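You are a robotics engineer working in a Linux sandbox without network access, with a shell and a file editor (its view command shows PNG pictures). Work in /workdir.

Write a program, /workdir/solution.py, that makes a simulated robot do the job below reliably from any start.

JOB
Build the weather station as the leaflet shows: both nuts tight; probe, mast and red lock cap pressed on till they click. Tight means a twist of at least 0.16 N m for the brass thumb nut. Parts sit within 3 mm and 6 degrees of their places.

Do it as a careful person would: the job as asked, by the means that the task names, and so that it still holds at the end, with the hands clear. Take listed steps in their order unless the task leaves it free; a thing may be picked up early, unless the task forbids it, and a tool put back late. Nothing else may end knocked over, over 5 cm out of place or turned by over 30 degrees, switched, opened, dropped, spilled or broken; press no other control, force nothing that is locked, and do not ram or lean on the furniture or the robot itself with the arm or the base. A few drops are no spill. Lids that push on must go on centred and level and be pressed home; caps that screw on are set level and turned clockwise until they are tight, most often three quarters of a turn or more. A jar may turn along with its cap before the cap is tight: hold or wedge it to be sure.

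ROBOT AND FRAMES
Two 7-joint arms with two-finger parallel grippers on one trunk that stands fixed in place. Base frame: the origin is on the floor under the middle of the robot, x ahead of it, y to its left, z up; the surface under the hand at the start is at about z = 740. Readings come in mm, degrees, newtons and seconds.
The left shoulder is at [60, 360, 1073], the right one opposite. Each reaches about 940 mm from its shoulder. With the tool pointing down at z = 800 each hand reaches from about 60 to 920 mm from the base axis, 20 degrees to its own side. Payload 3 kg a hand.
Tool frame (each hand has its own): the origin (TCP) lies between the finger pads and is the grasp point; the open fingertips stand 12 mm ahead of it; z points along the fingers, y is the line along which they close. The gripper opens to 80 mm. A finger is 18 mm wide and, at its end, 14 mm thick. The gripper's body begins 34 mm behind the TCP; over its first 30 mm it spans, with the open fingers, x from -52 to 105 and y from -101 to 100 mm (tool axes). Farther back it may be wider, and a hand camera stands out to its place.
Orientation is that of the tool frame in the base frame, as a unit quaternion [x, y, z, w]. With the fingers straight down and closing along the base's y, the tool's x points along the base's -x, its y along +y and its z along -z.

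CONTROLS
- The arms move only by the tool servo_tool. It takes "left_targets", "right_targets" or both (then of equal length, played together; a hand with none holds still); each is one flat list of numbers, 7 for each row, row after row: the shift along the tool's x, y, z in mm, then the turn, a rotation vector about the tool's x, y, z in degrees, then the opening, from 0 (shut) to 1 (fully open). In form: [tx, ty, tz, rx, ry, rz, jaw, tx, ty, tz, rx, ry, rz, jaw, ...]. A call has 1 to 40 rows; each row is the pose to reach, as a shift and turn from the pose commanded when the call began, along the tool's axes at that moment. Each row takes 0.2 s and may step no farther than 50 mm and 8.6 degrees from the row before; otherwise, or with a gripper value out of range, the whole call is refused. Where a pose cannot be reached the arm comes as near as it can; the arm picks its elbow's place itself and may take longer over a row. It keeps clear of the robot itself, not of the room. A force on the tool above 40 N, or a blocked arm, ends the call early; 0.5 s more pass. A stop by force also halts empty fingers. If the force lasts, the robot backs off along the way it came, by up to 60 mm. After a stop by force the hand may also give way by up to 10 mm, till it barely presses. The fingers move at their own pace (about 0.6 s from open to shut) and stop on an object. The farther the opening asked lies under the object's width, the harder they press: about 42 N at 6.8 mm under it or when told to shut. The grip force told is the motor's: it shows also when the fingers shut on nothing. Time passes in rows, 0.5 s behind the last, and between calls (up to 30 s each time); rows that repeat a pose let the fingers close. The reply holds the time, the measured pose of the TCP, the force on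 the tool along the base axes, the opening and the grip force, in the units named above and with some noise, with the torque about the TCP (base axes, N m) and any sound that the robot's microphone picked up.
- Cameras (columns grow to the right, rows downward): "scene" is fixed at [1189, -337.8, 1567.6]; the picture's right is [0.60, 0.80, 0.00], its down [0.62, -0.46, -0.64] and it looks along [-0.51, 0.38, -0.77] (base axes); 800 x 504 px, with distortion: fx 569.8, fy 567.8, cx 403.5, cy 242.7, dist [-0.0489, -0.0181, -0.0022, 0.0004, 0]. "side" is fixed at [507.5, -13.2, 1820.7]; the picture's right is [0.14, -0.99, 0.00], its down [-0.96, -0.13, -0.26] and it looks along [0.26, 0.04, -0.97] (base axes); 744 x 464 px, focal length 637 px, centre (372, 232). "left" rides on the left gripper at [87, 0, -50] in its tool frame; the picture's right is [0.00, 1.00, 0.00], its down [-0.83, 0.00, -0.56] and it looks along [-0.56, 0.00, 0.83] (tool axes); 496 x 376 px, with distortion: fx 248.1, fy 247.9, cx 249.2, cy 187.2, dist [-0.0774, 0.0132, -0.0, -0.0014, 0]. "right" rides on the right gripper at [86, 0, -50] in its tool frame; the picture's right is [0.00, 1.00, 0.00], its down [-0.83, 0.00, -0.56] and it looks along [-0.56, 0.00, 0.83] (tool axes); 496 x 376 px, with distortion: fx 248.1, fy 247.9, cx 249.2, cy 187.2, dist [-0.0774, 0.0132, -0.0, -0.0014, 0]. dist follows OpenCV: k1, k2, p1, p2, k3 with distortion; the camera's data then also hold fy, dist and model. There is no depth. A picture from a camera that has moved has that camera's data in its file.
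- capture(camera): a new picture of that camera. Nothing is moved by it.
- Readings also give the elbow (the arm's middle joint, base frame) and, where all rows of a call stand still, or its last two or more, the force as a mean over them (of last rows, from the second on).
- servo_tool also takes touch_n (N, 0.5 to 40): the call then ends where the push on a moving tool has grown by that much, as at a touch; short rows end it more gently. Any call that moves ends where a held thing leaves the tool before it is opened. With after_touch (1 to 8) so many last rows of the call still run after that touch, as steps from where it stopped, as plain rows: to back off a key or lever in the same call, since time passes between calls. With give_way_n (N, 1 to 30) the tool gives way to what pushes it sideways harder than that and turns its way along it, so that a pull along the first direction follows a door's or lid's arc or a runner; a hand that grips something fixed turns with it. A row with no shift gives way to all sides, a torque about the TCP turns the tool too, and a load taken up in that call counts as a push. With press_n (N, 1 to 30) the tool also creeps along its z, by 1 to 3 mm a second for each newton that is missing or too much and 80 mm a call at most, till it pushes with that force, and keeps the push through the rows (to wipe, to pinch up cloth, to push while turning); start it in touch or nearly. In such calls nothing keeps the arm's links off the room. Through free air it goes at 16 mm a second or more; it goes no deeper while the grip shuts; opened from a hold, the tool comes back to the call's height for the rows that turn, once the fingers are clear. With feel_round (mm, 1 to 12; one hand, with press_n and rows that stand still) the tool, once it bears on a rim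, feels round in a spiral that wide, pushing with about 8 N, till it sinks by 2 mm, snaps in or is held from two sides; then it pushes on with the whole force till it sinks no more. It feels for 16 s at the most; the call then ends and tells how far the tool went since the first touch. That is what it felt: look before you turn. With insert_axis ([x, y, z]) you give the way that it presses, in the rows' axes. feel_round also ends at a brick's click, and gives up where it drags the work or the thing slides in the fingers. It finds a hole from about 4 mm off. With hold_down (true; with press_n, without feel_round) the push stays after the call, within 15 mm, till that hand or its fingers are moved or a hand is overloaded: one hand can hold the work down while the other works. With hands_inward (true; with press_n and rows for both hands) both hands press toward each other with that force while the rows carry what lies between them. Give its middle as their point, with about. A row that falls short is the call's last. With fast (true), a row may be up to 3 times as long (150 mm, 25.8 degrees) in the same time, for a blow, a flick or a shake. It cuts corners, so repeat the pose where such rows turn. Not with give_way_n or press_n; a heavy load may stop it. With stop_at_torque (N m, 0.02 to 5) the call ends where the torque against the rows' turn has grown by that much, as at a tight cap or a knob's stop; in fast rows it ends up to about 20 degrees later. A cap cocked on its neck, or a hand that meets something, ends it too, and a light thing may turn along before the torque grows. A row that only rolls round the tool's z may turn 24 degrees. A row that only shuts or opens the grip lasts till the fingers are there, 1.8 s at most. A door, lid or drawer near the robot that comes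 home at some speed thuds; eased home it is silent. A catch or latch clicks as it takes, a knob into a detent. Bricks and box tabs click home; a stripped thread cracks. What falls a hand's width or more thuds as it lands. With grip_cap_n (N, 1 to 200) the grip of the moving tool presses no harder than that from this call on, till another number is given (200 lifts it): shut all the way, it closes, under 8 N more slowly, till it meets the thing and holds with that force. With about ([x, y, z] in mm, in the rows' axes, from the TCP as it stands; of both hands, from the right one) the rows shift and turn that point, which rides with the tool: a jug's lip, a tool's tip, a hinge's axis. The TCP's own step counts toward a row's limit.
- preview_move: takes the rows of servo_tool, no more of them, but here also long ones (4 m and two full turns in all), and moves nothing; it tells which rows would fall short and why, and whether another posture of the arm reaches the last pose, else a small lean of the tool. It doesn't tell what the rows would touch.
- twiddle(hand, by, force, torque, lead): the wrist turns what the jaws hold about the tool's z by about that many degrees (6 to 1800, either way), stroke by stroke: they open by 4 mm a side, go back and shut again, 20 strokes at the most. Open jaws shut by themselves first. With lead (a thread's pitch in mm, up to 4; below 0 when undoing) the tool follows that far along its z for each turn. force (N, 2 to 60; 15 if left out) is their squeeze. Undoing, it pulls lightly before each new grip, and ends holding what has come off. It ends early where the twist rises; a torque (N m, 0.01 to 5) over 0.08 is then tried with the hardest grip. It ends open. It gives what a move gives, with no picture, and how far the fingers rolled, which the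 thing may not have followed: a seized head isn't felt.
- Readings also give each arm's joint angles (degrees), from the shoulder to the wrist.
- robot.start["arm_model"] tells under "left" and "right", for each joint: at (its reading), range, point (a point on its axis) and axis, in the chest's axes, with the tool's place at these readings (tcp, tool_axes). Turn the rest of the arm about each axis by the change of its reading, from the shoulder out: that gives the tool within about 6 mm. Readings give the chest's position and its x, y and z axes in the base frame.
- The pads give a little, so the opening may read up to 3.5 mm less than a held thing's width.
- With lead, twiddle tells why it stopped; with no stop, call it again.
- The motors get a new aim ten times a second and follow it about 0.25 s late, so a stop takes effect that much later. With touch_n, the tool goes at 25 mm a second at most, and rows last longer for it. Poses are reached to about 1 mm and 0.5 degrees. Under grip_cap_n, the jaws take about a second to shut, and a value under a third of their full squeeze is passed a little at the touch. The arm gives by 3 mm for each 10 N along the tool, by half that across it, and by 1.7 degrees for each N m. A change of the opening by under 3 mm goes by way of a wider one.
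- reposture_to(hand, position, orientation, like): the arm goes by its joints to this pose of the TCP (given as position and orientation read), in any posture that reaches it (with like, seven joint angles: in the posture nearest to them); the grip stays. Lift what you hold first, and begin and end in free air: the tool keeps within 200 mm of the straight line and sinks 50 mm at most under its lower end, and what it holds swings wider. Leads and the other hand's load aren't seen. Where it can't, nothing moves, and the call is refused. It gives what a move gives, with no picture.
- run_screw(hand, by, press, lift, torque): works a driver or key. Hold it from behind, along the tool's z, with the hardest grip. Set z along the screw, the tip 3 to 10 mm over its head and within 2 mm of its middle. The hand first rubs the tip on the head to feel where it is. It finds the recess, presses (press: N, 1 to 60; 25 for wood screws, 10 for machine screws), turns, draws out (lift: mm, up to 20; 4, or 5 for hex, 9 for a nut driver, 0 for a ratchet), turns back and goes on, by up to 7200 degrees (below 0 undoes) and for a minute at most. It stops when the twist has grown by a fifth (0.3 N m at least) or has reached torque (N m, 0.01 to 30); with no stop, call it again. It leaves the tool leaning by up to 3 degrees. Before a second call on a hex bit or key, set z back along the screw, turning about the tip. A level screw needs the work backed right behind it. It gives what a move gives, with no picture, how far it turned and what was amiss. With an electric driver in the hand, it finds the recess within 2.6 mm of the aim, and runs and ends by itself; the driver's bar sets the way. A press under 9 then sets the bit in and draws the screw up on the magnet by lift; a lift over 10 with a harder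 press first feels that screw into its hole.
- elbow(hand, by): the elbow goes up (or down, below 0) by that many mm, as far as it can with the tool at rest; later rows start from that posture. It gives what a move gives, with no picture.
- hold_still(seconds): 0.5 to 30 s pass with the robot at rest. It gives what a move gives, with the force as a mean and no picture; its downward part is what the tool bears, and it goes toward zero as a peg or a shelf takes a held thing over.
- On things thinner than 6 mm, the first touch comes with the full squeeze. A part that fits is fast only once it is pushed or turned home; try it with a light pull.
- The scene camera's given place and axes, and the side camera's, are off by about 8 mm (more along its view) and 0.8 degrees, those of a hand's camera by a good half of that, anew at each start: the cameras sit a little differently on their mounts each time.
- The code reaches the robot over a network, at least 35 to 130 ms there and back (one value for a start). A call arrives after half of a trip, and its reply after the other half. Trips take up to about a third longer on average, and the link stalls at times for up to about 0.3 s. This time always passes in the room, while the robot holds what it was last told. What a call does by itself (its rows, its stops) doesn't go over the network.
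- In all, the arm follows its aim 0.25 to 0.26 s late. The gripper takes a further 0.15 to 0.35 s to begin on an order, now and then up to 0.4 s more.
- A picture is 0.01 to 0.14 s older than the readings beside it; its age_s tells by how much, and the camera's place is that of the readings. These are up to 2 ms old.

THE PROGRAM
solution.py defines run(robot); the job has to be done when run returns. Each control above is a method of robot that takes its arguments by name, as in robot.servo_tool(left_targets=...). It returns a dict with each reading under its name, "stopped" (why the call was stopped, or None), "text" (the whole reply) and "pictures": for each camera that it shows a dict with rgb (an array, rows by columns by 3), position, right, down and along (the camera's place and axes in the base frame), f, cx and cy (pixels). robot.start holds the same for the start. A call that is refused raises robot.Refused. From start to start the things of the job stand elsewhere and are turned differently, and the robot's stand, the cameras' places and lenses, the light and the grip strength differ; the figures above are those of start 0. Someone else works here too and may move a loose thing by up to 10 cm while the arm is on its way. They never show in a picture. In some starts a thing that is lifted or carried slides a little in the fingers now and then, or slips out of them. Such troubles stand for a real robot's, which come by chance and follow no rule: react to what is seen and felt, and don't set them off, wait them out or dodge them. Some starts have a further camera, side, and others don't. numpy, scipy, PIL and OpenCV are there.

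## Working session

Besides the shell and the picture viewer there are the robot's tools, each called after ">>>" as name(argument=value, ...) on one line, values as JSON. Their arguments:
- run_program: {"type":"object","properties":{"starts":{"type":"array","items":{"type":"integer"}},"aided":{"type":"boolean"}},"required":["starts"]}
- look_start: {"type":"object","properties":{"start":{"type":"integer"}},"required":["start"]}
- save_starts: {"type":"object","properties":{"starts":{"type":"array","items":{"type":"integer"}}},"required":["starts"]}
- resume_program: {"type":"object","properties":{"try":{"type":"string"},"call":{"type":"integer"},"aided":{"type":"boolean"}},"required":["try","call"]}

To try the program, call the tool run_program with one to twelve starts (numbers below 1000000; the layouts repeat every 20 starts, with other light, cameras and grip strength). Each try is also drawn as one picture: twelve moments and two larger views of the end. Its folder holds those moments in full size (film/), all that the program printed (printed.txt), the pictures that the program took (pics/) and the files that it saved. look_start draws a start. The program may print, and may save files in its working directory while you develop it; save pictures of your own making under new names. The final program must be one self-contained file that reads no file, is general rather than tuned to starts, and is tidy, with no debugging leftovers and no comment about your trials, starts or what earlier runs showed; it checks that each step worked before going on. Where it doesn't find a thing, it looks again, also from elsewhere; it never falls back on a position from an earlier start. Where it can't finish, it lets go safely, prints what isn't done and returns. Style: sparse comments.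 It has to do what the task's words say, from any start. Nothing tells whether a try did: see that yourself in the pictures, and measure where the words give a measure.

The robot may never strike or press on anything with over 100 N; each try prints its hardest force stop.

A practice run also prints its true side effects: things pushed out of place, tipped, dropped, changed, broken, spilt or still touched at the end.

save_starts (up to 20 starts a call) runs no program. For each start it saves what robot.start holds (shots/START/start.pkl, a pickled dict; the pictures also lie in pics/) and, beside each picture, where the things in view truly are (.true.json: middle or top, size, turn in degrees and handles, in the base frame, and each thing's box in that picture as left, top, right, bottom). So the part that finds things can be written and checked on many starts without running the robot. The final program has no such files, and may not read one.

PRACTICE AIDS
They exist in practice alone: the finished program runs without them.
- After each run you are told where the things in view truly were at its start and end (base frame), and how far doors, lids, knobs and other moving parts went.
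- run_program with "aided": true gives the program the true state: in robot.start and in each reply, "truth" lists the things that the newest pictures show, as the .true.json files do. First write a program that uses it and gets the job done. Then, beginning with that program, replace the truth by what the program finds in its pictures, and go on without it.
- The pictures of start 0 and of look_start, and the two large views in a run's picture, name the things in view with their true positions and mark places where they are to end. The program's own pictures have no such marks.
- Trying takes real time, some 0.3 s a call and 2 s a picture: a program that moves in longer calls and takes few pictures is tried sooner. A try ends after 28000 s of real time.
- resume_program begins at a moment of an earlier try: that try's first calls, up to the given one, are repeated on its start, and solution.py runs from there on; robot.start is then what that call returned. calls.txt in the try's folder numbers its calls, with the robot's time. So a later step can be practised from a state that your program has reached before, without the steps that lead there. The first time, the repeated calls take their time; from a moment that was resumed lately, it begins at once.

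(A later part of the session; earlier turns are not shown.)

```bash
cd /workdir && sed -n '439,456p' runs/029_start51/log.txt | sed 's/ head pan.*//' | cut -c1-330; echo ----; sed -n '791,817p' runs/029_start51/log.txt | sed 's/ head pan.*//' | cut -c1-330
```

```text
TESTCARRY nut [756.16  36.68 748.69] -91.11
carry [-60. 130.   0.] left [-42.  -0. 142.] 0
  387.3 l 15  [756.0 78.3 945.2] e[-1.0 -0.4 -0.5] r0.4 F[-0.4 0.0 0.4] Mz0.00 op26.0 el264 q19,44,4,71,-3,64,22
  pic 46 left drift 0.84
track foot 8 [(0.57), (0.57)] [0.17 0.07 0.  ] 0.18
  390.5 l 3 touch=8 [757.1 76.3 890.2] e[-0.5 -2.7 -0.8] r0.3 F[-0.7 0.0 0.8] Mz-0.03 op26.0 el257 q20,48,4,72,-3,59,23
  392.0 l 3  [757.7 79.2 889.6] e[0.1 0.2 -1.4] r0.4 F[-1.5 4.5 0.6] Mz0.01 op5.4 el258 q19,48,4,72,-3,59,23
  393.8 l 6  [757.4 77.1 897.6] e[-0.2 -1.9 -3.4] r0.3 F[-0.3 0.0 -9.7] Mz0.04 op5.4 el259 q20,48,4,72,-3,60,23
  395.2 l 29 touch=8 [752.4 90.9 902.8] e[54.8 -118.1 1.8] r0.3 F[0.1 0.1 -0.8] Mz-0.01 op0.0 el263 q19,45,4,76,-3,59,22 #5: the held thing left the tool
  397.0 l 6  [752.8 90.8 899.9] e[0.4 -0.1 8.9] r0.4 F[-7.7 2.3 14.7] Mz-0.02 op0.0 el265 q18,46,4,76,-3,58,22
  399.3 l 3  [752.8 90.9 899.8] e[0.4 0.0 8.8] r0.4 F[-0.1 0.2 -0.4] Mz-0.03 op26.0 el268 q18,45,4,76,-3,58,22
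  401.0 l 6  [752.0 90.6 943.5] e[-0.2 -0.4 -2.5] r0.4 F[-0.5 -0.7 -0.5] Mz-0.01 op26.0 el267 q18,42,4,75,-3,62,22
  pic 47 left drift 0.66
track foot 8 [(0.29), (0.59)] [ 2.81 -7.08  0.  ] 2.12
TESTCARRY TROUBLE the station did not come all the way

=== plan nut [664.29  66.27 748.69] 0
direct left lean 6 lift 0.00 yaw 60 60 release 0 cost 4.38
----
TESTCARRY bearing [749.53  39.3  748.69] -90.22
carry [-60. 130.   0.] left [-22.85   0.   126.  ] 24
  865.8 r 16  [592.3 -338.8 1022.5] e[2.3 1.2 2.5] r0.1 F[-0.7 0.1 -0.2] Mz0.01 op33.3 el-356 q-3,1,6,125,0,54,2
  870.4 l 20  [751.5 84.0 923.7] e[1.8 -0.5 -1.2] r0.4 F[0.1 -0.5 -0.4] Mz-0.01 op78.2 el272 q21,41,-4,83,32,53,88
  pic 61 left drift 1.30
track foot 11 [(0.67), (0.67)] [0.41 0.04 0.  ] 0.30
  873.6 l 3 touch=8 [750.4 62.8 876.9] e[1.1 0.4 1.8] r0.5 F[0.0 0.2 -0.3] Mz0.02 op78.2 el258 q22,46,-3,82,34,49,89
  875.7 l 3  [750.2 62.8 877.0] e[0.9 0.4 1.9] r0.4 F[-0.2 0.1 -0.6] Mz0.01 op57.5 el258 q22,46,-3,82,34,49,89
  877.2 l 5  [750.1 62.5 877.2] e[0.8 0.1 -1.9] r0.3 F[0.6 2.2 -7.0] Mz-0.01 op57.5 el258 q22,46,-3,82,33,49,89
  883.6 l 29 touch=18 [692.2 188.6 885.7] e[2.9 -3.8 6.6] r1.8 F[7.9 -9.5 5.3] Mz0.10 op57.5 el309 q14,30,-3,107,39,43,73
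  885.0 l 4  [692.7 188.3 885.5] e[3.4 -4.1 10.4] r1.6 F[7.9 -8.8 11.5] Mz0.06 op57.5 el309 q14,30,-3,106,38,43,73
  887.5 l 3  [693.1 184.7 885.2] e[3.8 -7.7 10.1] r1.6 F[0.0 0.0 -0.2] Mz0.01 op78.6 el308 q14,30,-3,106,38,43,73
  889.3 l 6  [688.0 215.9 925.8] e[-1.3 1.2 0.5] r0.6 F[-0.2 0.4 0.3] Mz0.01 op78.6 el319 q13,25,-5,108,35,49,74
  pic 62 left drift 0.77
track foot 11 [(-0.01), (0.12)] [ 8.38 -8.32  0.  ] 1.23
  894.9 l 23  [692.4 190.9 1023.0] e[-0.1 -0.1 0.0] r0.6 F[0.9 0.7 -0.8] Mz0.01 op78.6 el319 q11,20,4,99,-0,60,-23
  897.4 l 10  [693.4 179.8 1024.2] e[-0.7 -0.5 1.2] r0.4 F[-0.4 -0.4 0.2] Mz-0.03 op78.6 el315 q9,23,10,94,-13,65,-71
  pic 63 left drift 0.80
  900.9 l 14  [674.3 166.3 1022.5] e[-0.4 -1.1 -0.5] r0.5 F[0.1 -0.2 0.4] Mz0.01 op78.6 el302 q16,24,2,92,-2,72,-1
  pic 64 left drift 0.37
  904.4 l 14  [672.9 127.2 1019.1] e[-1.4 -1.1 0.1] r0.6 F[-0.4 -0.5 0.4] Mz0.01 op78.6 el286 q26,21,-6,98,2,61,80
  pic 65 left drift 0.74
track foot 11 [(0.45), (0.46)] [-0.53 -1.44  0.  ] 0.89
track foot 11 [(0.45), (0.46)] [-0.53 -1.44  0.  ] 0.89
TESTCARRY TROUBLE the station did not come all the way

=== plan bearing [757.17 -94.32 754.69] 0
```

```bash
cd /workdir && sed -n '845,862p' runs/029_start54/log.txt | sed 's/ head pan.*//' | cut -c1-330; echo ----; sed -n '925,938p' runs/029_start54/log.txt | sed 's/ head pan.*//' | cut -c1-330; echo; sed -n '621,652p' runs/029_start58/log.txt | sed 's/ head pan.*//' | cut -c1-300
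```

```text
=== plan cup [ 656.26 -262.59  767.74] 2
direct right lean 24 lift 3.00 yaw 180 180 release 0 cost 42.01
  935.0 l 10  [590.6 339.0 1020.4] e[0.6 -1.0 0.4] r0.3 F[-0.8 0.3 0.3] Mz0.00 op66.6 el356 q16,0,-14,126,0,54,2
  940.1 r 22  [651.9 -262.5 830.7] e[-4.3 3.5 0.2] r0.4 F[0.4 -1.0 0.5] Mz0.00 op28.2 el-330 q9,30,-4,115,46,41,-120
  pic 74 right drift 1.34
track cup 1 [(0.46), (0.46)] [ 0.37  0.05 -0.  ] 0.16
  943.0 r 3 touch=8 [659.1 -265.5 785.9] e[2.0 0.9 0.4] r0.5 F[0.0 0.8 -0.5] Mz0.01 op28.2 el-329 q7,37,-2,112,48,38,-123
  944.0 r 2  [657.9 -266.6 785.7] e[2.8 0.1 0.5] r0.5 F[-0.3 0.2 0.2] Mz0.00 op28.2 el-333 q7,36,-2,112,48,38,-124
  945.0 r 2  [656.8 -266.6 785.9] e[2.8 -0.4 0.8] r0.5 F[0.5 -0.3 0.0] Mz0.03 op28.2 el-332 q7,36,-2,112,48,38,-124
  946.7 r 3  [656.7 -266.5 785.9] e[2.7 -0.3 0.8] r0.5 F[-0.7 0.4 0.5] Mz0.02 op11.0 el-332 q7,36,-2,112,48,38,-124
hold [ 4.48  0.   18.03] planned [ 4.76  0.   17.47]
  948.1 r 4  [657.8 -267.0 815.3] e[3.8 -0.8 0.2] r0.5 F[0.4 1.0 0.1] Mz-0.01 op11.0 el-334 q8,33,-3,114,46,40,-121
  956.3 r 36  [675.1 171.4 998.0] e[-1.8 -10.6 11.4] r2.9 F[0.3 0.2 -0.5] Mz-0.02 op11.0 el-124 q59,54,-25,56,-1,63,62 right hand out of reach, approached as far as the arm can: row 33 (row 33: the arm would meet the other arm
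TROUBLE the right hand was stopped on its way
  957.5 r 3  [675.1 171.2 998.0] e[0.0 -0.2 0.0] r0.1 F[0.2 -0.5 0.0] Mz-0.01 op11.0 el-124 q59,53,-25,56,-1,63,62
  963.9 r 28  [655.3 -266.8 809.5] e[-0.8 -0.3 -1.4] r0.3 F[0.0 0.4 -0.4] Mz-0.02 op11.0 el-333 q7,33,-3,114,46,40,-121
  pic 75 right drift 1.55
check_hold [(0.56), (0.54), (0.41)] [ 1.22 -0.1   1.37] [0. 0. 0.]
----
direct right lean 24 lift 2.95 yaw 180 180 release 0 cost 47.96
  1028.5 r 18  [658.3 -271.4 849.6] e[-0.4 -0.8 0.6] r0.2 F[-0.3 0.3 0.2] Mz0.00 op28.0 el-357 q-2,29,6,114,33,41,-90
  1030.3 r 6  [659.2 -267.0 833.0] e[0.7 -0.4 -1.4] r0.1 F[-0.4 -1.1 -0.5] Mz0.01 op28.0 el-372 q-7,32,11,114,36,41,-114
  pic 82 right drift 1.62
track cup 1 [(0.5), (0.51)] [ 0.07 -1.08 -0.  ] -0.31
  1033.1 r 3 touch=8 [654.9 -267.3 789.9] e[-2.1 0.2 -0.1] r0.2 F[-0.5 0.1 -0.2] Mz0.00 op28.0 el-370 q-7,37,12,113,38,36,-117
  1034.1 r 2  [656.8 -267.9 788.9] e[-2.1 -0.1 -0.7] r0.2 F[0.4 0.6 0.7] Mz-0.02 op28.0 el-376 q-7,37,12,112,38,37,-117
  1035.8 r 3  [656.8 -267.9 789.0] e[-2.1 -0.1 -0.6] r0.2 F[1.1 -0.3 -0.7] Mz0.02 op11.2 el-376 q-7,37,12,112,38,37,-117
hold [ 4.46  0.   17.1 ] planned [ 4.86  0.   17.37]
  1037.2 r 4  [658.2 -266.7 819.2] e[-0.7 1.1 -0.4] r0.2 F[-0.2 0.1 -0.8] Mz-0.01 op11.1 el-373 q-7,33,12,113,37,39,-115
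  1041.4 r 34  [670.7 23.0 888.8] e[-6.6 -158.9 -96.9] r47.0 F[0.1 -0.6 1.6] Mz0.01 op0.0 el-172 q50,42,-21,89,12,48,3
TROUBLE the cup slipped out of the fingers
  1043.2 r 3  [669.7 23.3 887.5] e[-1.0 0.3 -1.3] r0.2 F[-0.2 0.2 -0.1] Mz0.01 op8.1 el-169 q50,42,-21,89,12,48,3
  1047.2 r 16  [591.2 -338.2 1021.3] e[1.2 1.8 1.3] r0.6 F[0.6 -0.1 0.1] Mz-0.02 op8.1 el-356 q37,1,-35,126,0,54,2

TESTCARRY bearing [755.34  54.73 749.63] -92.20
carry [ 70. 100.   0.] left [-22.85   0.   125.9 ] 24
  714.4 r 16  [589.6 -342.5 1020.9] e[-0.4 -2.5 0.9] r0.2 F[0.5 -0.7 0.2] Mz0.02 op33.1 el-359 q-3,0,5,126,0,54,2
  719.0 l 20  [759.0 100.4 925.9] e[1.9 0.5 0.1] r0.4 F[0.8 0.5 -0.8] Mz0.00 op78.3 el278 q19,42,-4,81,32,56,86
  pic 49 left drift 1.10
track foot 11 [(0.65), (0.65)] [0.33 0.04 0.  ] -0.24
  722.2 l 3 touch=8 [756.4 77.4 874.5] e[0.5 -0.0 -1.0] r0.5 F[0.7 -0.1 0.8] Mz0.03 op78.3 el264 q20,47,-3,80,33,51,86
  723.8 l 3  [756.9 77.5 874.5] e[1.0 0.1 -1.0] r0.6 F[0.7 0.2 -0.2] Mz0.01 op57.6 el265 q20,47,-3,80,33,52,86
  725.1 l 4  [756.8 77.3 874.7] e[0.9 -0.1 -4.7] r0.7 F[1.6 0.6 -10.7] Mz0.03 op57.6 el266 q20,47,-3,80,33,52,86
  730.7 l 25 touch=18 [825.8 177.8 874.7] e[-0.1 0.4 -4.7] r0.5 F[-0.9 -0.9 -12.2] Mz-0.13 op57.4 el307 q11,58,-4,59,31,64,83
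  732.0 l 4  [825.6 177.9 874.6] e[-0.3 0.5 -0.9] r0.4 F[-0.4 -2.4 -0.2] Mz-0.12 op57.4 el308 q11,58,-4,60,31,64,82
  733.4 l 3  [825.6 178.9 874.9] e[-0.3 1.5 -0.6] r0.4 F[0.3 -0.5 -0.6] Mz0.01 op78.4 el307 q11,58,-4,60,31,64,82
  735.1 l 6  [826.5 201.0 924.2] e[-0.4 1.2 -1.5] r0.4 F[-0.8 0.1 -0.7] Mz0.03 op78.4 el315 q10,53,-5,60,30,68,82
  pic 50 left drift 1.09
track foot 11 [(0.64), (0.65)] [ 0.12 -0.65  0.  ] -0.32
TESTCARRY [824.49 155.53 749.63] -92.76
carry [ -69.15 -100.79    0.  ] left [-22.85   0.   125.9 ] 24
  738.3 l 4  [826.2 201.1 925.1] e[-0.5 0.4 -0.7] r0.7 F[0.3 0.0 0.5] Mz-0.03 op78.4 el317 q10,53,-5,60,30,68,82
  pic 51 left drift 0.90
track foot 11 [(0.65), (0.65)] [-0.3   0.11  0.  ] 0.00
  741.6 l 3 touch=8 [825.2 178.6 874.4] e[-0.4 0.4 -1.5] r0.2 F[-0.3 -0.8 0.0] Mz0.01 op78.4 el308 q11,58,-4,60,31,64,82
  743.5 l 3  [825.3 179.0 874.5] e[-0.3 0.8 -1.4] r0.3 F[0.5 -0.5 -0.2] Mz0.00 op57.6 el308 q11,58,-4,60,31,64,82
  744.9 l 4  [825.3 179.0 874.5] e[-0.3 0.8 -1.5] r0.3 F[0.9 0.1 0.2] Mz0.01 op57.6 el308 q11,58,-4,60,31,64,82
  746.8 l 25 touch=18 [818.3 172.9 880.0] e[61.9 95.5 4.0] r1.8 F[2.0 5.0 -3.3] Mz0.01 op57.6 el302 q12,54,-4,65,31,60,82
  748.0 l 3  [818.3 173.1 879.8] e[-2.5 1.9 3.9] r1.7 F[2.7 4.9 -4.5] Mz0.12 op57.6 el302 q12,54,-4,65,31,60,82
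  750.0 l 3  [818.2 173.1 880.4] e[-2.6 1.9 4.5] r1.4 F[0.1 0.1 0.0] Mz0.01 op77.3 el302 q12,54,-4,65,31,60,82
  751.8 l 6  [816.3 191.4 932.8] e[-5.6 -2.2 6.6] r1.6 F[-0.5 0.2 -0.1] Mz0.02 op77.3 el311 q11,49,-5,67,30,64,82
  pic 52 left drift 0.76
track foot 11 [(0.16), (0.64)] [4.74 6.86 0.  ] 1.38
TESTCARRY TROUBLE the station did not come all the way

=== plan bearing [750.83 -82.81 755.63] 0
```

```bash
cd /workdir && for f in runs/02[0-8]*/log.txt; do n=$(grep -c "^carry" $f); if [ $n -gt 1 ]; then echo $f $n; grep "^carry" $f; tail -1 $(dirname $f)/printed.txt; fi; done; cat src/e_plan.py
```

```text
runs/027_start0/log.txt 3
carry [-32   0   0] left [-42.  -0. 117.] 0
carry [-50. 130.   0.] right [ 24.11  -0.   124.97] 36
carry [  50.24 -125.74    0.  ] right [ 24.11  -0.   124.97] 36
The weather station is built.
runs/027_start11/log.txt 3
carry [-30   0   0] left [-42.  -0. 117.] 0
carry [-50. 130.   0.] left [ -0.     0.   126.68] 0
carry [  50.95 -130.51    0.  ] left [ -0.     0.   126.68] 0
The weather station is built.
runs/027_start6/log.txt 4
carry [-30   0   0] left [-42.  -0. 117.] 0
carry [-50. 130.   0.] left [ 32.73   0.   126.46] 6
carry [-30.62 -14.53   0.  ] left [-24.11   0.   125.16] 36
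carry [  0. 160.   0.] left [ 32.73   0.   126.46] 6
Not done: 1 x hub, 3 x cup, 1 x cap, 1 x bearing
runs/027_start7/log.txt 3
carry [-30   0   0] left [-42.  -0. 117.] 0
carry [-50. 130.   0.] left [ -0.     0.   126.64] 0
carry [  50.55 -128.21    0.  ] left [ -0.     0.   126.64] 0
The weather station is built.


# ---------------------------------------------------------------- room to move

SIDE = 545.0    # the hands stay within this of the robot's middle, clear of the walls
PAD = 7.0       # the point of the pads that grips lies this far ahead of the TCP
Grip = collections.namedtuple('Grip', 'pose width')

# The pose is the tool's in the part's frame; the fingers open by spare, and may shut by slack, beyond the width.
Grasp = collections.namedtuple('Grasp', 'arm pose width spare slack', defaults=(OPEN_WIDE, 4))

# The part is taken, passed on at the meeting pose if there is one, and let go this high over its place.
Plan = collections.namedtuple('Plan', 'take meeting put place release')

# A part is fitted by its first grip; the others serve to pass it from hand to hand.
LOUVRE_GRIPS = [Grip(at(x, 0, 6 if x else 8), 58) for x in (0, -27, 27)]
GRIPS = {
    'plate': LOUVRE_GRIPS,
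    'roof': LOUVRE_GRIPS,
    'nut': [Grip(at(z=8), 22.5), Grip(at(z=7), 22.5)],
    'probe': [Grip(at(z=33.5), 15), Grip(at(z=6), 15)],
    'mast': [Grip(at(z=33), 17.6), Grip(at(z=6), 17.6)],
    'bearing': [Grip(at(z=4.5), 22)],
    'hub': [Grip(at(z=8), 51.5)],
    'cup': [Grip(at(z=8.5), 12), Grip(frame((46.5, -1.5, 7), (90, 0, 0)), 35.3)],
    'cap': [Grip(at(z=19), 15), Grip(at(z=3), 15)],
}
LEANS = range(-174, 181, 6)
STAND_OFF = 70.0


def way_out(tool):
    """Upwards, as far as the fingers on both sides allow."""
    return unit(across(UP, tool[:3, 1]))


class Room:
    """What the hands must keep clear of: the things, the ground, and the leaflet sloping up behind the kit."""

    def __init__(self, things, board=at(z=-1000), back=np.inf):
        self.cloud = np.vstack([np.zeros((0, 3))] + [thing.cloud() for thing in things])
        self.board = board
        self.back = back

    def near(self, pose, radius):
        return moved(inv(pose), self.cloud[((self.cloud - pose[:3, 3]) ** 2).sum(1) < radius ** 2])

    def over_ground(self, points):
        return points[:, 2] - ground(self.board, points)

    def for_fingers(self, tool, jaw):
        local = self.near(tool, 95)
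        local[:, 1] = np.abs(local[:, 1]) - jaw / 2
        lowest = min(self.over_ground(moved(pose, FINGER.cloud)).min() for pose in finger_poses(tool, jaw))
        return min(FINGER.gap(local), lowest)

    def for_palm(self, arm, tool):
        x, y, z = moved(tool, PALM.cloud[::3]).T
        height, wrist = z - self.board[2, 3], arm.wrist(tool)
        leaflet = np.maximum(self.back + 0.62 * height - x, np.abs(y - self.board[1, 3]) - 235)
        least = min(height.min(), wrist[2] - self.board[2, 3] - 70, SIDE - np.abs(y).max(), leaflet.min())
        if least < -2:
            return least
        return min(least, PALM.gap(self.near(tool, 260)), norm(self.near(at(*wrist), 110), axis=1).min(initial=110) - 70)

    def for_part(self, part, pose):
        return min(part.shape.gap(self.near(pose, part.shape.radius * 2 + 30)),
                   self.over_ground(moved(pose, part.shape.cloud)).min())

    def allows(self, arm, tool, jaw, margin, finger_margin=1.5):
        return self.for_fingers(tool, jaw) >= finger_margin and self.for_palm(arm, tool) >= margin

    def allows_lifting(self, arm, tool, jaw, margin, finger_margin=1.5, out=UP):
        return all(self.allows(arm, nudged(tool, out * min(up, 45) + UP * max(up - 45, 0)), jaw, margin, finger_margin)
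                   for up in (0, 12, 28, 50, 80, 115, 150))

    def allows_passing(self, arm, tool, jaw):
        if arm.load and self.for_part(arm.load, tool @ arm.hold) < 12:
            return False
        return self.allows(arm, tool, jaw, 14, 12)


def effort(arm, tool):
    aside = tool[:3, 2] @ unit(np.cross(UP, tool[:3, 3] - arm.shoulder))
    return ((max(arm.stretch(tool) - 690, 0) / 5) ** 2 + abs(arm.twist(tool) + 30 * arm.sign) / 15
            + (180 - tilt_of(tool)) / 4 + 10 * abs(aside))


def can_work(arm, tool, steepness):
    """Whether the arm can come down on the pose, its fingers sloping down that much and closing about level."""
    return (-tool[2, 2] > steepness and abs(tool[2, 1]) < 0.45
            and arm.reaches(tool) and arm.reaches(nudged(tool, 50 * UP)))


def lifts(tool):
    """Shifts of the tool, upwards but along its own axes, after which the pads still hold what they would have."""
    x, _, z = way_out(tool) @ tool[:3, :3]
    return [(lift, (round(x * lift, 1), 0, round(z * lift, 1))) for lift in (0, 1.5, 3, 4.5, 6) if z * lift > -4.7]


def pinched(points, askew):
    """The middle and width by which the pads get hold of the points, given in the tool's frame, or None.

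    Askew, they touch at opposite corners, and turn the part in line as they shut.
    """
    x, y, z = points.T
    held = (np.abs(x) < 9) & (z > -6) & (z < 12)
    if held.sum() < 15:
        return None
    low, high = y[held].min(), y[held].max()
    for beyond in ((np.abs(x - 10.5) < 1.5) & (np.abs(z - 3) < 9), (np.abs(x + 10.5) < 1.5) & (np.abs(z - 3) < 9),
                   (np.abs(x) < 9) & (np.abs(z - 13.5) < 1.5)):
        if y[beyond].min(initial=0) < low - 0.6 and y[beyond].max(initial=0) > high + 0.6:
            return None     # it would be squeezed out
    one, other = x[held & (y < low + 1)], x[held & (y > high - 1)]
    skew = max(one.min() - other.max(), other.min() - one.max())
    if 4.5 < high - low < (40 if askew else 64) and (skew > 0.25 * (high - low)) == askew:
        return (low + high) / 2, high - low
    return None


def free_spots(part, grasp, room, yaws=(0,)):
    """Yields poses, the roomiest first, to put the held part down in, lying as it does now."""
    points = moved(room.board, box(range(-400, 401, 25), range(-110, 111, 22), (0,)))
    tall = room.cloud[room.cloud[:, 2] > room.board[2, 3] + 40]
    space, headroom = (cKDTree(cloud[:, :2]).query(points[:, :2])[0] for cloud in (room.cloud, tall))
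    space -= part.shape.radius
    worth = np.minimum(space, 40) + np.minimum(headroom, 150) / 2 - norm(points - part.position, axis=1) / 15
    worth -= np.maximum(norm((points - grasp.arm.shoulder)[:, :2], axis=1) - 720, 0) / 3
    worth[space < 5] = -np.inf
    lying = nudged(part.pose, -np.r_[part.middle[:2], part.cloud()[:, 2].min()])
    while worth.max() > -np.inf:
        point = points[worth.argmax()]
        worth[norm(points - point, axis=1) < 40] = -np.inf
        for yaw in yaws:
            tool = at(*point, yaw) @ lying @ grasp.pose
            if (can_work(grasp.arm, tool, 0.5) and grasp.arm.stretch(tool) < 700
                    and room.allows_lifting(grasp.arm, nudged(tool, 3 * UP), grasp.width + grasp.spare, 5)
                    and grasp.arm.manages(tool)):
                yield at(*point, yaw) @ lying


class Planner:
    """Finds the easiest way to take a part to one of the places; the first is preferred.

    Before and after are the rooms with and without the part; whim varies the choice after a failure.
    """

    def __init__(self, arms, part, places, before, after, whim=0):
        self.arms, self.part, self.places, self.before, self.after = arms, part, places, before, after
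        self.grips = GRIPS[part.kind]
        self.yaws = (0, 180) if part.kind in (*LOUVRES, 'cup') else range(-180, 180, 15)
        chance = np.random.default_rng(whim)
        self.luck = functools.cache(lambda *key: chance.uniform(0, 3 * whim))
        self.grasp = functools.cache(self.grasp)
        self.can_take = functools.cache(self.can_take)
        self.release_height = functools.cache(self.release_height)

    def plan(self):
        margins = (4,) if self.part.kind == 'plate' else (8, 3)
        for method, margin in itertools.product((self.direct, self.handover), margins):
            plan = method(margin)
            if plan:
                return plan
        return None

    def grasp(self, grip, yaw, lean, shift=(0, 0, 0)):
        return self.grips[grip].pose @ tool_pose((0, 0, 0), yaw, lean) @ at(z=-PAD) @ frame(shift)

    def headings(self, arm, pose, grip, lean, steepness):
        """The (cost, yaw) with which the arm gets at the part at that pose."""
        tools = ((yaw, pose @ self.grasp(grip, yaw, lean)) for yaw in self.yaws)
        return [(effort(arm, tool) + 40 * abs(tool[2, 1]) + self.luck(arm, grip, yaw, lean), yaw)
                for yaw, tool in tools if can_work(arm, tool, steepness)]

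    def picks(self, arm, grip, lean):
        return [(cost + 2 * lift, yaw, shift) for cost, yaw in self.headings(arm, self.part.pose, grip, lean, 0.62)
                for lift, shift in lifts(self.part.pose @ self.grasp(grip, yaw, lean))]

    def can_take(self, arm, grip, yaw, lean, shift, margin):
        tool = self.part.pose @ self.grasp(grip, yaw, lean, shift)
        width = self.grips[grip].width
        return (self.after.for_fingers(tool, width) >= 1.5 and self.before.for_fingers(tool, width + 3) >= 0
                and self.before.allows_lifting(arm, tool, width + OPEN_WIDE, max(margin, 5), out=way_out(tool))
                and arm.manages(tool))

    def release_height(self, arm, place, yaw, lean, shift, margin):
        """How far over its place the part has to be let go; only plates may slide down the rest of the way."""
        tool = self.places[place] @ self.grasp(0, yaw, lean, shift)
        for height in range(0, 70, 3) if self.part.kind == 'plate' else (0,):
            if self.after.allows_lifting(arm, nudged(tool, height * UP), self.grips[0].width + OPEN_SLIGHTLY, margin):
                return height if arm.manages(nudged(tool, height * UP)) else None
        return None

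    def direct(self, margin):
        options = []
        for arm, lean in itertools.product(self.arms, LEANS):
            picks = self.picks(arm, 0, lean)
            for place, pose in enumerate(self.places if picks else ()):
                options += [(a + b + 8 * (lean < 0) + 30 * place, arm.side, arm, lean, shift, yaw, place, put_yaw)
                            for b, put_yaw in self.headings(arm, pose, 0, lean, -0.15) for a, yaw, shift in picks
                            if (yaw - put_yaw) % PERIOD.get(self.part.kind, 15) == 0]
        for cost, _, arm, lean, shift, yaw, place, put_yaw in sorted(options):
            if self.can_take(arm, 0, yaw, lean, shift, margin):
                release = self.release_height(arm, place, put_yaw, lean, shift, margin)
                if release is not None:
                    grasp = Grasp(arm, self.grasp(0, yaw, lean, shift), self.grips[0].width)
                    say('direct', arm.side, 'lean', lean, 'lift', norm(shift), 'yaw', yaw, put_yaw, 'release', release, 'cost', cost)  # DEV
                    return Plan(grasp, None, grasp, self.places[place] @ at(yaw=put_yaw - yaw), release)
        return None

    def takes(self, arm, margin):
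        """The easiest (cost, grasp) for picking the part up by one of its other grips."""
        options = sorted((cost, grip, yaw, lean, shift) for grip in range(1, len(self.grips)) for lean in LEANS[1::2]
                         for cost, yaw, shift in self.picks(arm, grip, lean))
        chosen = {}
        for cost, grip, yaw, lean, shift in options:
            if len(chosen) < 16 and (grip, yaw // 60, lean) not in chosen and self.can_take(arm, grip, yaw, lean, shift, margin):
                chosen[grip, yaw // 60, lean] = cost, Grasp(arm, self.grasp(grip, yaw, lean, shift), self.grips[grip].width)
        return chosen.values()

    def puts(self, arm, margin):
        """The (cost, grasp, place, release) for fitting the part, the best for each grasp."""
        period = PERIOD.get(self.part.kind, 15)
        for lean, yaw in itertools.product(LEANS, (yaw for yaw in self.yaws if yaw % 90 == 0)):
            options = sorted((cost + 2 * lift, place, put_yaw, shift) for place, pose in enumerate(self.places)
                             for cost, put_yaw in self.headings(arm, pose, 0, lean, 0.5) if (yaw - put_yaw) % period == 0
                             for lift, shift in lifts(self.grasp(0, yaw, lean)))
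            for cost, place, put_yaw, shift in options:
                release = self.release_height(arm, place, put_yaw, lean, shift, margin)
                if release is not None:
                    grasp = Grasp(arm, self.grasp(0, yaw, lean, shift), self.grips[0].width)
                    yield cost + release / 4, grasp, self.places[place] @ at(yaw=put_yaw - yaw), release
                    break

    def hands_gap(self, take, put):
        if Room([Part(self.part.kind, at())]).for_fingers(put.pose, put.width + 3) < 0:
            return 0.0
        giver = Room(hand_parts(take.pose, take.width + OPEN_WIDE))
        return min(3 * giver.for_fingers(put.pose, put.width + OPEN_WIDE), PALM.gap(giver.near(put.pose, 260)))

    def handover(self, margin, held=None):
        """A plan by way of both hands; held is the grasp that one of them has on the part already."""
        turns = np.array([frame(turn=turn) for turn in Rotation.random(5000, random_state=0).as_rotvec(degrees=True)])

        @functools.cache
        def efforts(arm, pose):
            """Only fingers pointing down or towards the other hand will do; pointing ahead, the forearm may swing."""
            tools = at(670, 0, 880) @ turns @ np.reshape(pose, (4, 4))
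            x, y, z = tools[:, :3, 2].T
            costs = np.full(len(turns), np.inf)
            for i in np.flatnonzero((z < 0.1) & (y * arm.sign < 0.1) & (np.abs(x) < 0.25)):
                if arm.reaches(tools[i]) and abs(arm.twist(tools[i])) < 120:
                    costs[i] = effort(arm, tools[i]) + ((180 - tilt_of(tools[i])) / 20) ** 2
            return costs

        options = []
        for giver, taker in (self.arms, self.arms[::-1]):
            takes = [(0, held)] * (held.arm is giver) if held else self.takes(giver, margin)
            for (b, put, place, release), (a, take) in itertools.product(self.puts(taker, margin) if takes else (), takes):
                gap = self.hands_gap(take, put)
                if gap > 10:
                    costs = efforts(giver, tuple(take.pose.flat)) + efforts(taker, tuple(put.pose.flat))
                    options += [(a + b + costs[i] - gap, Plan(take, turns[i], put, place, release))
                                for i in np.argsort(costs)[:4] if np.isfinite(costs[i])]
        for cost, plan in sorted(options, key=lambda item: item[0])[:40]:
            meeting = self.meeting(plan)
            if meeting is not None:
                say('handover', plan.take.arm.side, 'cost', cost, 'gap', self.hands_gap(plan.take, plan.put), 'at', meeting[:3, 3], (meeting @ plan.take.pose)[:3, 2], (meeting @ plan.put.pose)[:3, 2])  # DEV
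                return plan._replace(meeting=meeting)
        return None

    def meeting(self, plan):
        """The lowest place over the mat where both hands have room for the part, turned as planned."""
        for take, put in ((plan.take, plan.put), (plan.put, plan.take)):
            other = Room(hand_parts(plan.meeting @ take.pose, take.width + OPEN_WIDE))
            for up in range(0, 200, 25):
                tool = nudged(plan.meeting @ put.pose @ at(z=-STAND_OFF), up * UP)
                if min(other.for_fingers(tool, put.width + OPEN_WIDE), PALM.gap(other.near(tool, 260))) < 15:
                    return None
        for height, ahead, aside in itertools.product(range(90, 300, 30), (-60, -95), (-170, 170, -240, 240, -90, 90, 0)):
            pose = nudged(plan.meeting, moved(self.after.board, np.array([aside, ahead, height])))
            tools = [(grasp.arm, pose @ grasp.pose @ at(z=-back))
                     for grasp in (plan.take, plan.put) for back in (0, STAND_OFF)]
            if (all(arm.reaches(tool) and arm.stretch(tool) < 690 for arm, tool in tools)
                    and self.after.for_part(self.part, pose) > 20
                    and all(self.after.allows_lifting(arm, tool, 80, 20, 20) for arm, tool in tools)
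                    and all(arm.manages(tool) for arm, tool in tools)):
                return pose
        return None

    def any_grasps(self):
        """Yields grasps across whatever of the part the fingers can get round, the best first."""
        large, slender, cloud = self.part.kind in LOUVRES, self.part.kind in CLICKING, self.part.cloud()
        centres = moved(self.part.pose, box((0, -20, 20, -36, 36), (0,), (6,)) if large else self.part.shape.middles[:3])
        options = []
        for (i, centre), yaw, lean, bank in itertools.product(enumerate(centres), range(0, 360, 10),
                                                              range(-45, 46, 9), (0, -12, 12)):
            tool = tool_pose(centre, yaw, lean) @ frame(turn=(bank, 0, 0)) @ at(z=-PAD)
            lengthwise = slender * abs(tool[:3, 1] @ self.part.pose[:3, 2])
            cost = abs(bank) + (15 if slender else 3) * i + 40 * lengthwise
            options += [(cost + effort(arm, tool) + self.luck(arm, yaw), arm, tool)
                        for arm in self.arms if lengthwise < 0.6 and can_work(arm, tool, 0.62)]
        options.sort(key=lambda item: item[0])
        has_room = functools.cache(lambda i: self.after.for_palm(options[i][1], nudged(options[i][2], 4 * UP)) > -4)
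        for spare, askew in ((OPEN_WIDE, False), (OPEN_WIDE, True), (OPEN_SLIGHTLY + 1, False)):
            for i, (_, arm, aim) in enumerate(options):
                points = moved(inv(aim), cloud)
                if not (pinched(points, askew) and has_room(i)):
                    continue
                for offset, (_, shift) in itertools.product((0, -4, 4, -8, 8), lifts(aim)[::2]):
                    shift = np.add(shift, (offset, 0, 0))
                    middle, width = pinched(points - shift, askew) or (0, 0)
                    tool = aim @ frame(shift + [0, middle, 0])
                    if (width and arm.reaches(tool) and self.after.for_fingers(tool, width) >= 0.5
                            and self.after.allows_lifting(arm, tool, width + spare, 5, 0.5) and arm.manages(tool)):
                        yield Grasp(arm, inv(self.part.pose) @ tool, width, spare, width - 4 if askew else max(4, width / 3))
                        break

    def aside(self, room, later):
        """A plan that only takes the part to a free spot of the room, turned so that it can be fitted in the later one."""
        onward = Planner(self.arms, self.part, self.places, later, later)
        for grasp in itertools.islice(self.any_grasps(), 2):
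            spots = list(itertools.islice(free_spots(self.part, grasp, room, (0, 60, -60, 120, -120, 180)), 10))
            for spot in spots:
                onward.part = Part(self.part.kind, tidy_pose(Part(self.part.kind, spot)))
                onward.can_take.cache_clear()
                if onward.plan():
                    say('aside', grasp.arm.side, grasp.width, spot[:3, 3])  # DEV
                    return Plan(grasp, None, None, spot, 0)
            if spots:
                say('aside', 'blind', grasp.arm.side, grasp.width, spots[0][:3, 3])  # DEV
                return Plan(grasp, None, None, spots[0], 0)
        return None


def station_grasp(arms, built, room, shift):
    """The easiest grasp, in the foot's frame, for moving the station by shift: by a rod, or by the clamped stack."""
    foot = built[0]
    levels = [part.position[2] - foot.position[2] for part in built if part.kind in LOUVRES]
    if any(part.kind == 'nut' for part in built):
        grips = [(Grip(at(x, 0, level + 5), 58), yaw) for level in levels for x in (0, -20, 20, -38, 38) for yaw in (0, 180)]
    else:
        height = np.clip(max(levels, default=0) + 25, ROD_TOP - 29, ROD_TOP - 4)
        grips = [(Grip(at(x, 0, height), 6), yaw) for x in RODS for yaw in (90, -90)]
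    options = []
    for arm, (grip, yaw), lean in itertools.product(arms, grips, range(-90, 67, 6)):
        pose = grip.pose @ tool_pose((0, 0, 0), yaw, lean) @ at(z=-PAD)
        tools = [foot.pose @ pose, nudged(foot.pose @ pose, shift)]
        if all(can_work(arm, tool, -0.1 if grip.width > 6 else 0.4) and arm.reaches(tool @ at(z=-55)) for tool in tools):
            cost = sum(effort(arm, tool) for tool in tools) + abs(grip.pose[0, 3])
            options.append((cost, tools, Grasp(arm, pose, grip.width, 20)))
    station = Room(built)
    for _, (here, there), grasp in sorted(options, key=lambda item: item[0]):
        if all(space.allows_lifting(grasp.arm, tool, grasp.width + OPEN_WIDE, 4, out=-tool[:3, 2]) and grasp.arm.manages(tool)
               for space, tool in ((station, here), (room, here), (room, (here + there) / 2), (room, there))):
            return grasp
    return None


def can_slide(foot, room, shift):
    """Whether the foot stays on the mat, and comes no closer to anything, if it goes straight by shift."""
    poses = [nudged(foot.pose, shift * s) for s in np.linspace(0, 1, int(norm(shift) / 10) + 2)]
    gaps = [foot.shape.gap(room.near(pose, 160)) for pose in poses]
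    return min(gaps) > min(gaps[0] - 1, 7) and ground(room.board, moved(poses[-1], foot.shape.cloud)).min() == room.board[2, 3]
```

```bash
cd /workdir && cat src/f_job.py
```

```text
# ---------------------------------------------------------------- knowing where things are

def balance(rotor):
    """Poses the hub and its cups as they hang: the hub has play, and tips towards the cups until all three are in."""
    hub = rotor[0]
    pull = sum(unit(across(part.position - hub.position, UP)) for part in rotor)
    change = nudged(levelled(hub.pose), turn=4.7 * np.cross(UP, pull)) @ inv(hub.pose)
    for part in rotor:
        part.pose = change @ part.pose


class Bench:
    """The arms, what is known of the parts, and the looking that keeps it up to date."""

    def __init__(self, robot):
        self.left, self.right = self.arms = [Arm(robot, side) for side in ('left', 'right')]
        self.board = at(0, 40, 745)
        self.back = 900.0
        self.loose = []         # parts still to be fitted
        self.holders = []
        self.built = []         # the foot, then what is on it
        self.berth = None       # where the station belongs while it stands aside

    @property
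    def mat(self):
        return self.board[2, 3]

    def things(self, without=()):
        return [thing for thing in self.built + self.loose + self.holders if thing not in without]

    def room(self, without=(), extra=()):
        return Room(self.things(without) + list(extra), self.board, self.back)

    def last(self, kind):
        return [part for part in self.built if part.kind == kind][-1]

    def travel(self, arm, goal, jaw=None):
        """Crosses to the goal, rising only as far as the things on the way ask for, and comes down on it."""
        room = self.room([arm.load], [piece for other in self.arms if other is not arm and not other.resting()
                                      for piece in hand_parts(other.pose, other.opening)])
        arm.resync()
        legs = [arm.line(*ends, 15) for ends in itertools.pairwise(arm.waypoints(goal))]
        way = sum(legs, [arm.aim])
        heights = [arm.aim[2, 3] if arm.load else max(arm.aim[2, 3], goal[2, 3])]
        for pose in way:
            heights.append(heights[-1])
            while heights[-1] < 1040 and not room.allows_passing(arm, at_height(pose, heights[-1]),
                                                                 max(arm.opening, jaw or 0)):
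                heights[-1] += 12
        heights = (heights + heights[-1:] * 2)[3:]      # rise a little before it is needed
        corners = [at_height(pose, heights[i]) for i, pose in enumerate(way)
                   if i in (0, len(legs[0]), len(way) - 1) or heights[i - 1] != heights[i + 1]]
        step = 30 if arm.load else 45
        arrived = True
        if jaw and jaw > arm.jaw and not room.allows_passing(arm, arm.aim, jaw):
            arrived = arm.move(corners[0])
        poses = [arm.aim]
        for corner in corners + [goal]:
            if apart(corner, poses[-1]) > 0.01:
                leg = arm.line(poses[-1], corner, step)
                poses += [poses[-1], *leg, corner] if abs(corner[2, 3] - poses[-1][2, 3]) > 20 else leg
        if not (arrived and arm.cross([arm.drawn_in(pose) for pose in poses[1:]] + [goal] * 2, jaw)):
            arm.unwind()
            raise Trouble(f'the {arm.side} hand was stopped on its way')

    def make_way_for(self, arm):
        for other in self.arms:
            if other is not arm and not other.resting():
                self.travel(other, other.rest)

    def view_of(self, arm, target, yaw=0, lean=0, distance=165):
        """Takes a picture of the point, from as near the given heading, lean and distance as can be done."""
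        room = self.room([arm.load])
        for farther, more in sorted(itertools.product(range(0, 200, 20), (0, 10, 20, 30)), key=lambda x: x[0] + 8 * x[1]):
            pose = tool_pose(target, yaw, lean + more)
            pose = pose @ frame(-arm.camera.mount[:3, 3] - (distance + farther) * arm.camera.mount[:3, 2])
            if (arm.reaches(pose) and arm.stretch(pose) < 705 and room.allows_lifting(arm, pose, 80, 20, 20)
                    and room.allows_passing(arm, pose, 80)):
                self.make_way_for(arm)
                self.travel(arm, pose, None if arm.load else 80)
                return arm.look()
        return None

    def views_of(self, target, distance, arm=None):
        """Pictures of the point from up to three sides."""
        arm = arm or (self.left if target[1] > 0 else self.right)
        views = [self.view_of(arm, target, yaw * arm.sign, lean, distance) for yaw, lean in ((-95, -8), (-20, -8), (60, 0))]
        return [view for view in views if view]

    def gather(self, views, known, strictness):
        """Adds to known whatever else of the kit the views show."""
        for kind, count in COUNT.items():
            missing = count - sum(part.kind == kind for part in known)
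            if missing:
                things = known + [holder_of(part) for part in known if part.kind in HOLDERS]
                rest = frame((0, 0, self.mat + HOLDER_HEIGHT.get(kind, 0)), (0, 2 * (kind == 'cup'), 0))
                found = find(views, kind, rest, (760, 50), (150, 520), things, missing)
                known += [part for score, part in found[:missing] if score > SURE[kind] * strictness]
                say('gather', kind, [(round(s, 2), p.position.round(1)) for s, p in found])  # DEV

    def survey_side(self, arm, places, rise):
        """Finds the parts on the arm's side and calibrates its camera on them; returns views and (likeness, part)."""
        self.make_way_for(arm)
        views, parts = [], []
        for x, y in itertools.product((690, 640, 740), places):
            self.travel(arm, tool_pose((x, y * arm.sign, 950)), 80)
            views.insert(0, arm.look())
            self.gather(views[:1], parts, 1.15)
            own = [part for part in parts if part.position[1] * arm.sign > 100]
            if len(views) > 1 and len(own) > 2:
                break
        else:
            raise Trouble(f'the kit is not in view of the {arm.side} hand')
        self.loose = self.loose + parts
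        self.back = max(part.cloud()[:, 0].max() for part in self.loose) + 56
        middle = np.r_[np.mean([part.position[:2] for part in own], 0) * [0.99, 0.85], self.mat + 12]
        for yaw, lean in ((45, 0), (-20, 22), (-85, 0)):
            views.append(self.view_of(arm, middle, yaw * arm.sign, lean, 170))
        views = [view for view in views if view]
        self.board = nudged(self.board, calibrate(arm.camera, views, parts, rise) * UP)
        say('calibrated', arm.side, arm.camera.fix, self.mat)  # DEV
        for part in parts:
            hunt(views, [part], lattice(8), parts)
            fit(views, [Body([part], FLAT * 3)], parts)
        say('  refined', [(p.kind, round(likeness(views, [p], parts) or 0, 2)) for p in parts])  # DEV
        return views, [(likeness(views, [part], parts) or 0, part) for part in parts]

    def survey(self):
        self.loose = []
        left_views, left_parts = self.survey_side(self.left, (110, 300), 8)
        right_views, right_parts = self.survey_side(self.right, (60, 250), 0)
        views = (left_views + right_views)[::-1]
        known = self.loose = []
        for score, part in sorted(left_parts + right_parts, key=lambda item: -item[0]):
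            if (score > SURE[part.kind] and not overlaps(part, known)
                    and sum(other.kind == part.kind for other in known) < COUNT[part.kind]):
                known.append(part)
        self.gather(views, known, 1)
        for x, y in itertools.product((720, 830), (-130, 100, -320, 330)):
            if len(known) < sum(COUNT.values()):
                self.gather(self.views_of((x, y, self.mat + 12), 200), known, 1)
        for kind, count in COUNT.items():
            if sum(part.kind == kind for part in known) < count:
                raise Trouble(f'could not find every {kind}')
        self.built = [part for part in known if part.kind == 'foot']
        self.loose = [part for part in known if part.kind != 'foot']
        self.back = max(part.cloud()[:, 0].max() for part in known) + 60
        foot = self.built[0]
        foot.pose = foot.pose @ at(yaw=180 * (wrap(yaw_of(foot.pose)) > 0))
        board = Part('board', foot.pose @ at(0, -35), BOARD)
        hunt(views, [board], lattice(24, 2), known, (-2, -1, 0, 1, 2))
        fit(views, [Body([board], FLAT * 2)], known)
        self.board = board.pose
        for part in self.loose:
            if part.kind not in PERIOD:
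                part.pose = at(*part.position, yaw_of(self.board))
        self.holders = [holder_of(part) for part in known if part.kind in HOLDERS]
        say('board', (inv(foot.pose) @ board.pose)[:3, 3], yaw_of(inv(foot.pose) @ board.pose), likeness(views, [board], known))  # DEV
        say('survey', [(p.kind, p.position.round(1), round(yaw_of(p.pose), 1)) for p in known])  # DEV

    def track(self, views, parts, span=6, yaws=(-4, -2, 0, 2, 4), steady=False):
        """Refits parts that should be about where they were; False, and no change, if they are not."""
        before = [part.pose for part in parts]
        things = self.things(parts)
        turns = parts[0].kind in PERIOD or tilt_of(parts[0].pose) > 5
        trials = []
        for search in (False, True):
            if search:
                hunt(views, parts, lattice(span), things, yaws if turns else (0,))
            fit(views, [Body(parts, FLAT * 2 if turns and (search or not steady) else SLIDE * 2)], things)
            trials.append((likeness(views, parts, things) or 0, [part.pose for part in parts]))
            for part, pose in zip(parts, before):
                part.pose = pose
        score, poses = trials[1] if trials[1][0] > trials[0][0] + (0.08 if steady else 0.03) else trials[0]
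        say('track', parts[0].kind, len(parts), [round(t[0], 2) for t in trials], poses[0][:3, 3] - before[0][:3, 3], round(wrap(yaw_of(poses[0] @ inv(before[0]))), 2))  # DEV
        if score < SURE[parts[0].kind]:
            return False
        for part, pose in zip(parts, poses):
            part.pose = pose
        return True

    def track_station(self, views, steady=False, added=()):
        parts = self.built + [part for part in added if part not in self.built]
        if likeness(views, parts, self.things()) is None:
            return True
        rotor = [part for part in parts if part.kind in ROTOR]
        if rotor:
            balance(rotor)
        found = self.track(views, parts, steady=steady)
        span = 180 if len(rotor) > 1 else 60
        if rotor and self.track(views, rotor, 0, range(-span, span, 4), steady=True):
            fit(views, [Body(rotor, FREE * [0.5, 0.5, 0.5, 0.4 * len(rotor), 0.4 * len(rotor), 1.5])], self.things())
            say('rotor', round(likeness(views, rotor, self.things()) or 0, 2), rotor[0].position, rotor[0].pose[:3, 2] * 57.3, round(yaw_of(rotor[0].pose) - yaw_of(parts[0].pose), 1))  # DEV
        return found

    def station_top(self):
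        return np.r_[self.built[0].position[:2], max(part.position[2] for part in self.built) + 12]

    def find_station(self, arm):
        views = self.views_of(self.station_top(), 220, arm)
        things, before = self.things(self.built), [part.pose for part in self.built]
        rough = [view.without([*things, Part('board', self.board, BOARD_RIM)]).blurred() for view in views]
        trials = []
        for span, turn in ((21, 12), (120, 88)):
            hunt(rough, self.built, lattice(span, 3), things, range(-turn, turn + 1, 4))
            self.track(views, self.built, 3)
            trials.append((likeness(views, self.built, things) or 0, [part.pose for part in self.built]))
            for part, pose in zip(self.built, before):
                part.pose = pose
        score, poses = max(trials, key=lambda trial: trial[0])
        if score < SURE['foot']:
            raise Trouble('the station is not to be seen')
        for part, pose in zip(self.built, poses):
            part.pose = pose

    def missed(self, views, middle):
        """Refits the loose parts about middle; returns those that are plainly not there any more."""
        near = [part for part in self.loose if views and norm((part.position - middle)[:2]) < 140]
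        scores = [(likeness(views, [part], self.things()), part) for part in near
                  if not self.track(views, [part], 12, range(-15, 16, 3), steady=True)]
        return [part for score, part in scores if score is not None and score < SURE[part.kind] / 2]

    def sighting(self, views, kind, middle, reach, gone, guess, shelves=()):
        """The best (likeness, part) about middle, whether the parts that seem gone are so or only covered."""
        return max((find_fallen(views, kind, middle[:2], reach, self.board, self.things(without), [guess], shelves)
                    for without in ([], gone)[:1 + bool(gone)]), key=lambda item: item[0])

    def search(self, part, guess, enough, seats, entry):
        """Looks for a part that has gone astray: about where it was last known, then all over the mat.

        It ends early at a sighting whose likeness is enough. Returns the pose, and the parts missed there.
        """
        kind, last = part.kind, np.r_[part.middle[:2], self.mat]
        sweep = moved(self.board, box(range(-440, 441, 220), (-90, 90), (0,)))
        middles = sorted([last, self.station_top(), *sweep],
                         key=lambda point: norm((point - last)[:2]) - 90 * (point[2] > self.mat + 1))
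        best = 0.22, None, []
        for middle in middles:
            on_station = middle[2] > self.mat + 1
            views = self.views_of(middle, 180 if on_station else 220)
            seated = [Part(kind, seat) for seat in seats()[:1]]
            if not self.track_station(views) and on_station and not self.track_station(views, added=seated):
                with contextlib.suppress(Trouble):      # the part may be hiding it
                    self.find_station(self.left)
            gone = self.missed(views, middle)
            shelves = [np.r_[middle[:2], top.position[2] + 13] for top in self.built
                       if on_station and (top is self.built[-1] or top.kind in ('foot', 'roof', 'hub'))]
            score, found = self.sighting(views, kind, middle, 150, gone, guess, shelves)
            say('search', kind, middle, round(score, 2), found and found.middle, 'gone', [p.kind for p in gone])  # DEV
            if on_station and seated:
                threaded = find_threaded(views, kind, seats(), entry, self.board, self.things())
                say('threaded', round(threaded[0], 2), threaded[1].position, tilt_of(threaded[1].pose))  # DEV
                if threaded[0] > max(score, SURE[kind] + 0.05):
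                    best = *threaded, gone
                    break
            if score > 0.17:
                self.loose.append(found)
                try:
                    views += self.views_of(found.middle, 150)
                finally:
                    self.loose.pop()
                score, found = self.sighting(views, kind, found.middle, 24, gone, found.pose)
                say('close', kind, round(score, 2), found and found.middle, found and found.pose[:3, 2])  # DEV
                best = max(best, (score, found, gone), key=lambda item: item[0])
                if score > enough:
                    break
        if not best[1]:
            raise Stuck(f'a {kind} is lost')
        return best[1].pose, best[2]

    def retrieve(self, part, guess, enough, seats=list, entry=0):
        """Finds the part anew and, if it was on its way to seats(), whatever it has knocked away."""
        self.loose.remove(part)
        try:
            part.pose, gone = self.search(part, guess, enough, seats, entry)
        finally:
            self.loose.append(part)
        for other in gone:
            if seats() and other in self.missed(self.views_of(other.middle, 170), other.middle):
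                with contextlib.suppress(Stuck):
                    self.retrieve(other, other.pose, enough)
```

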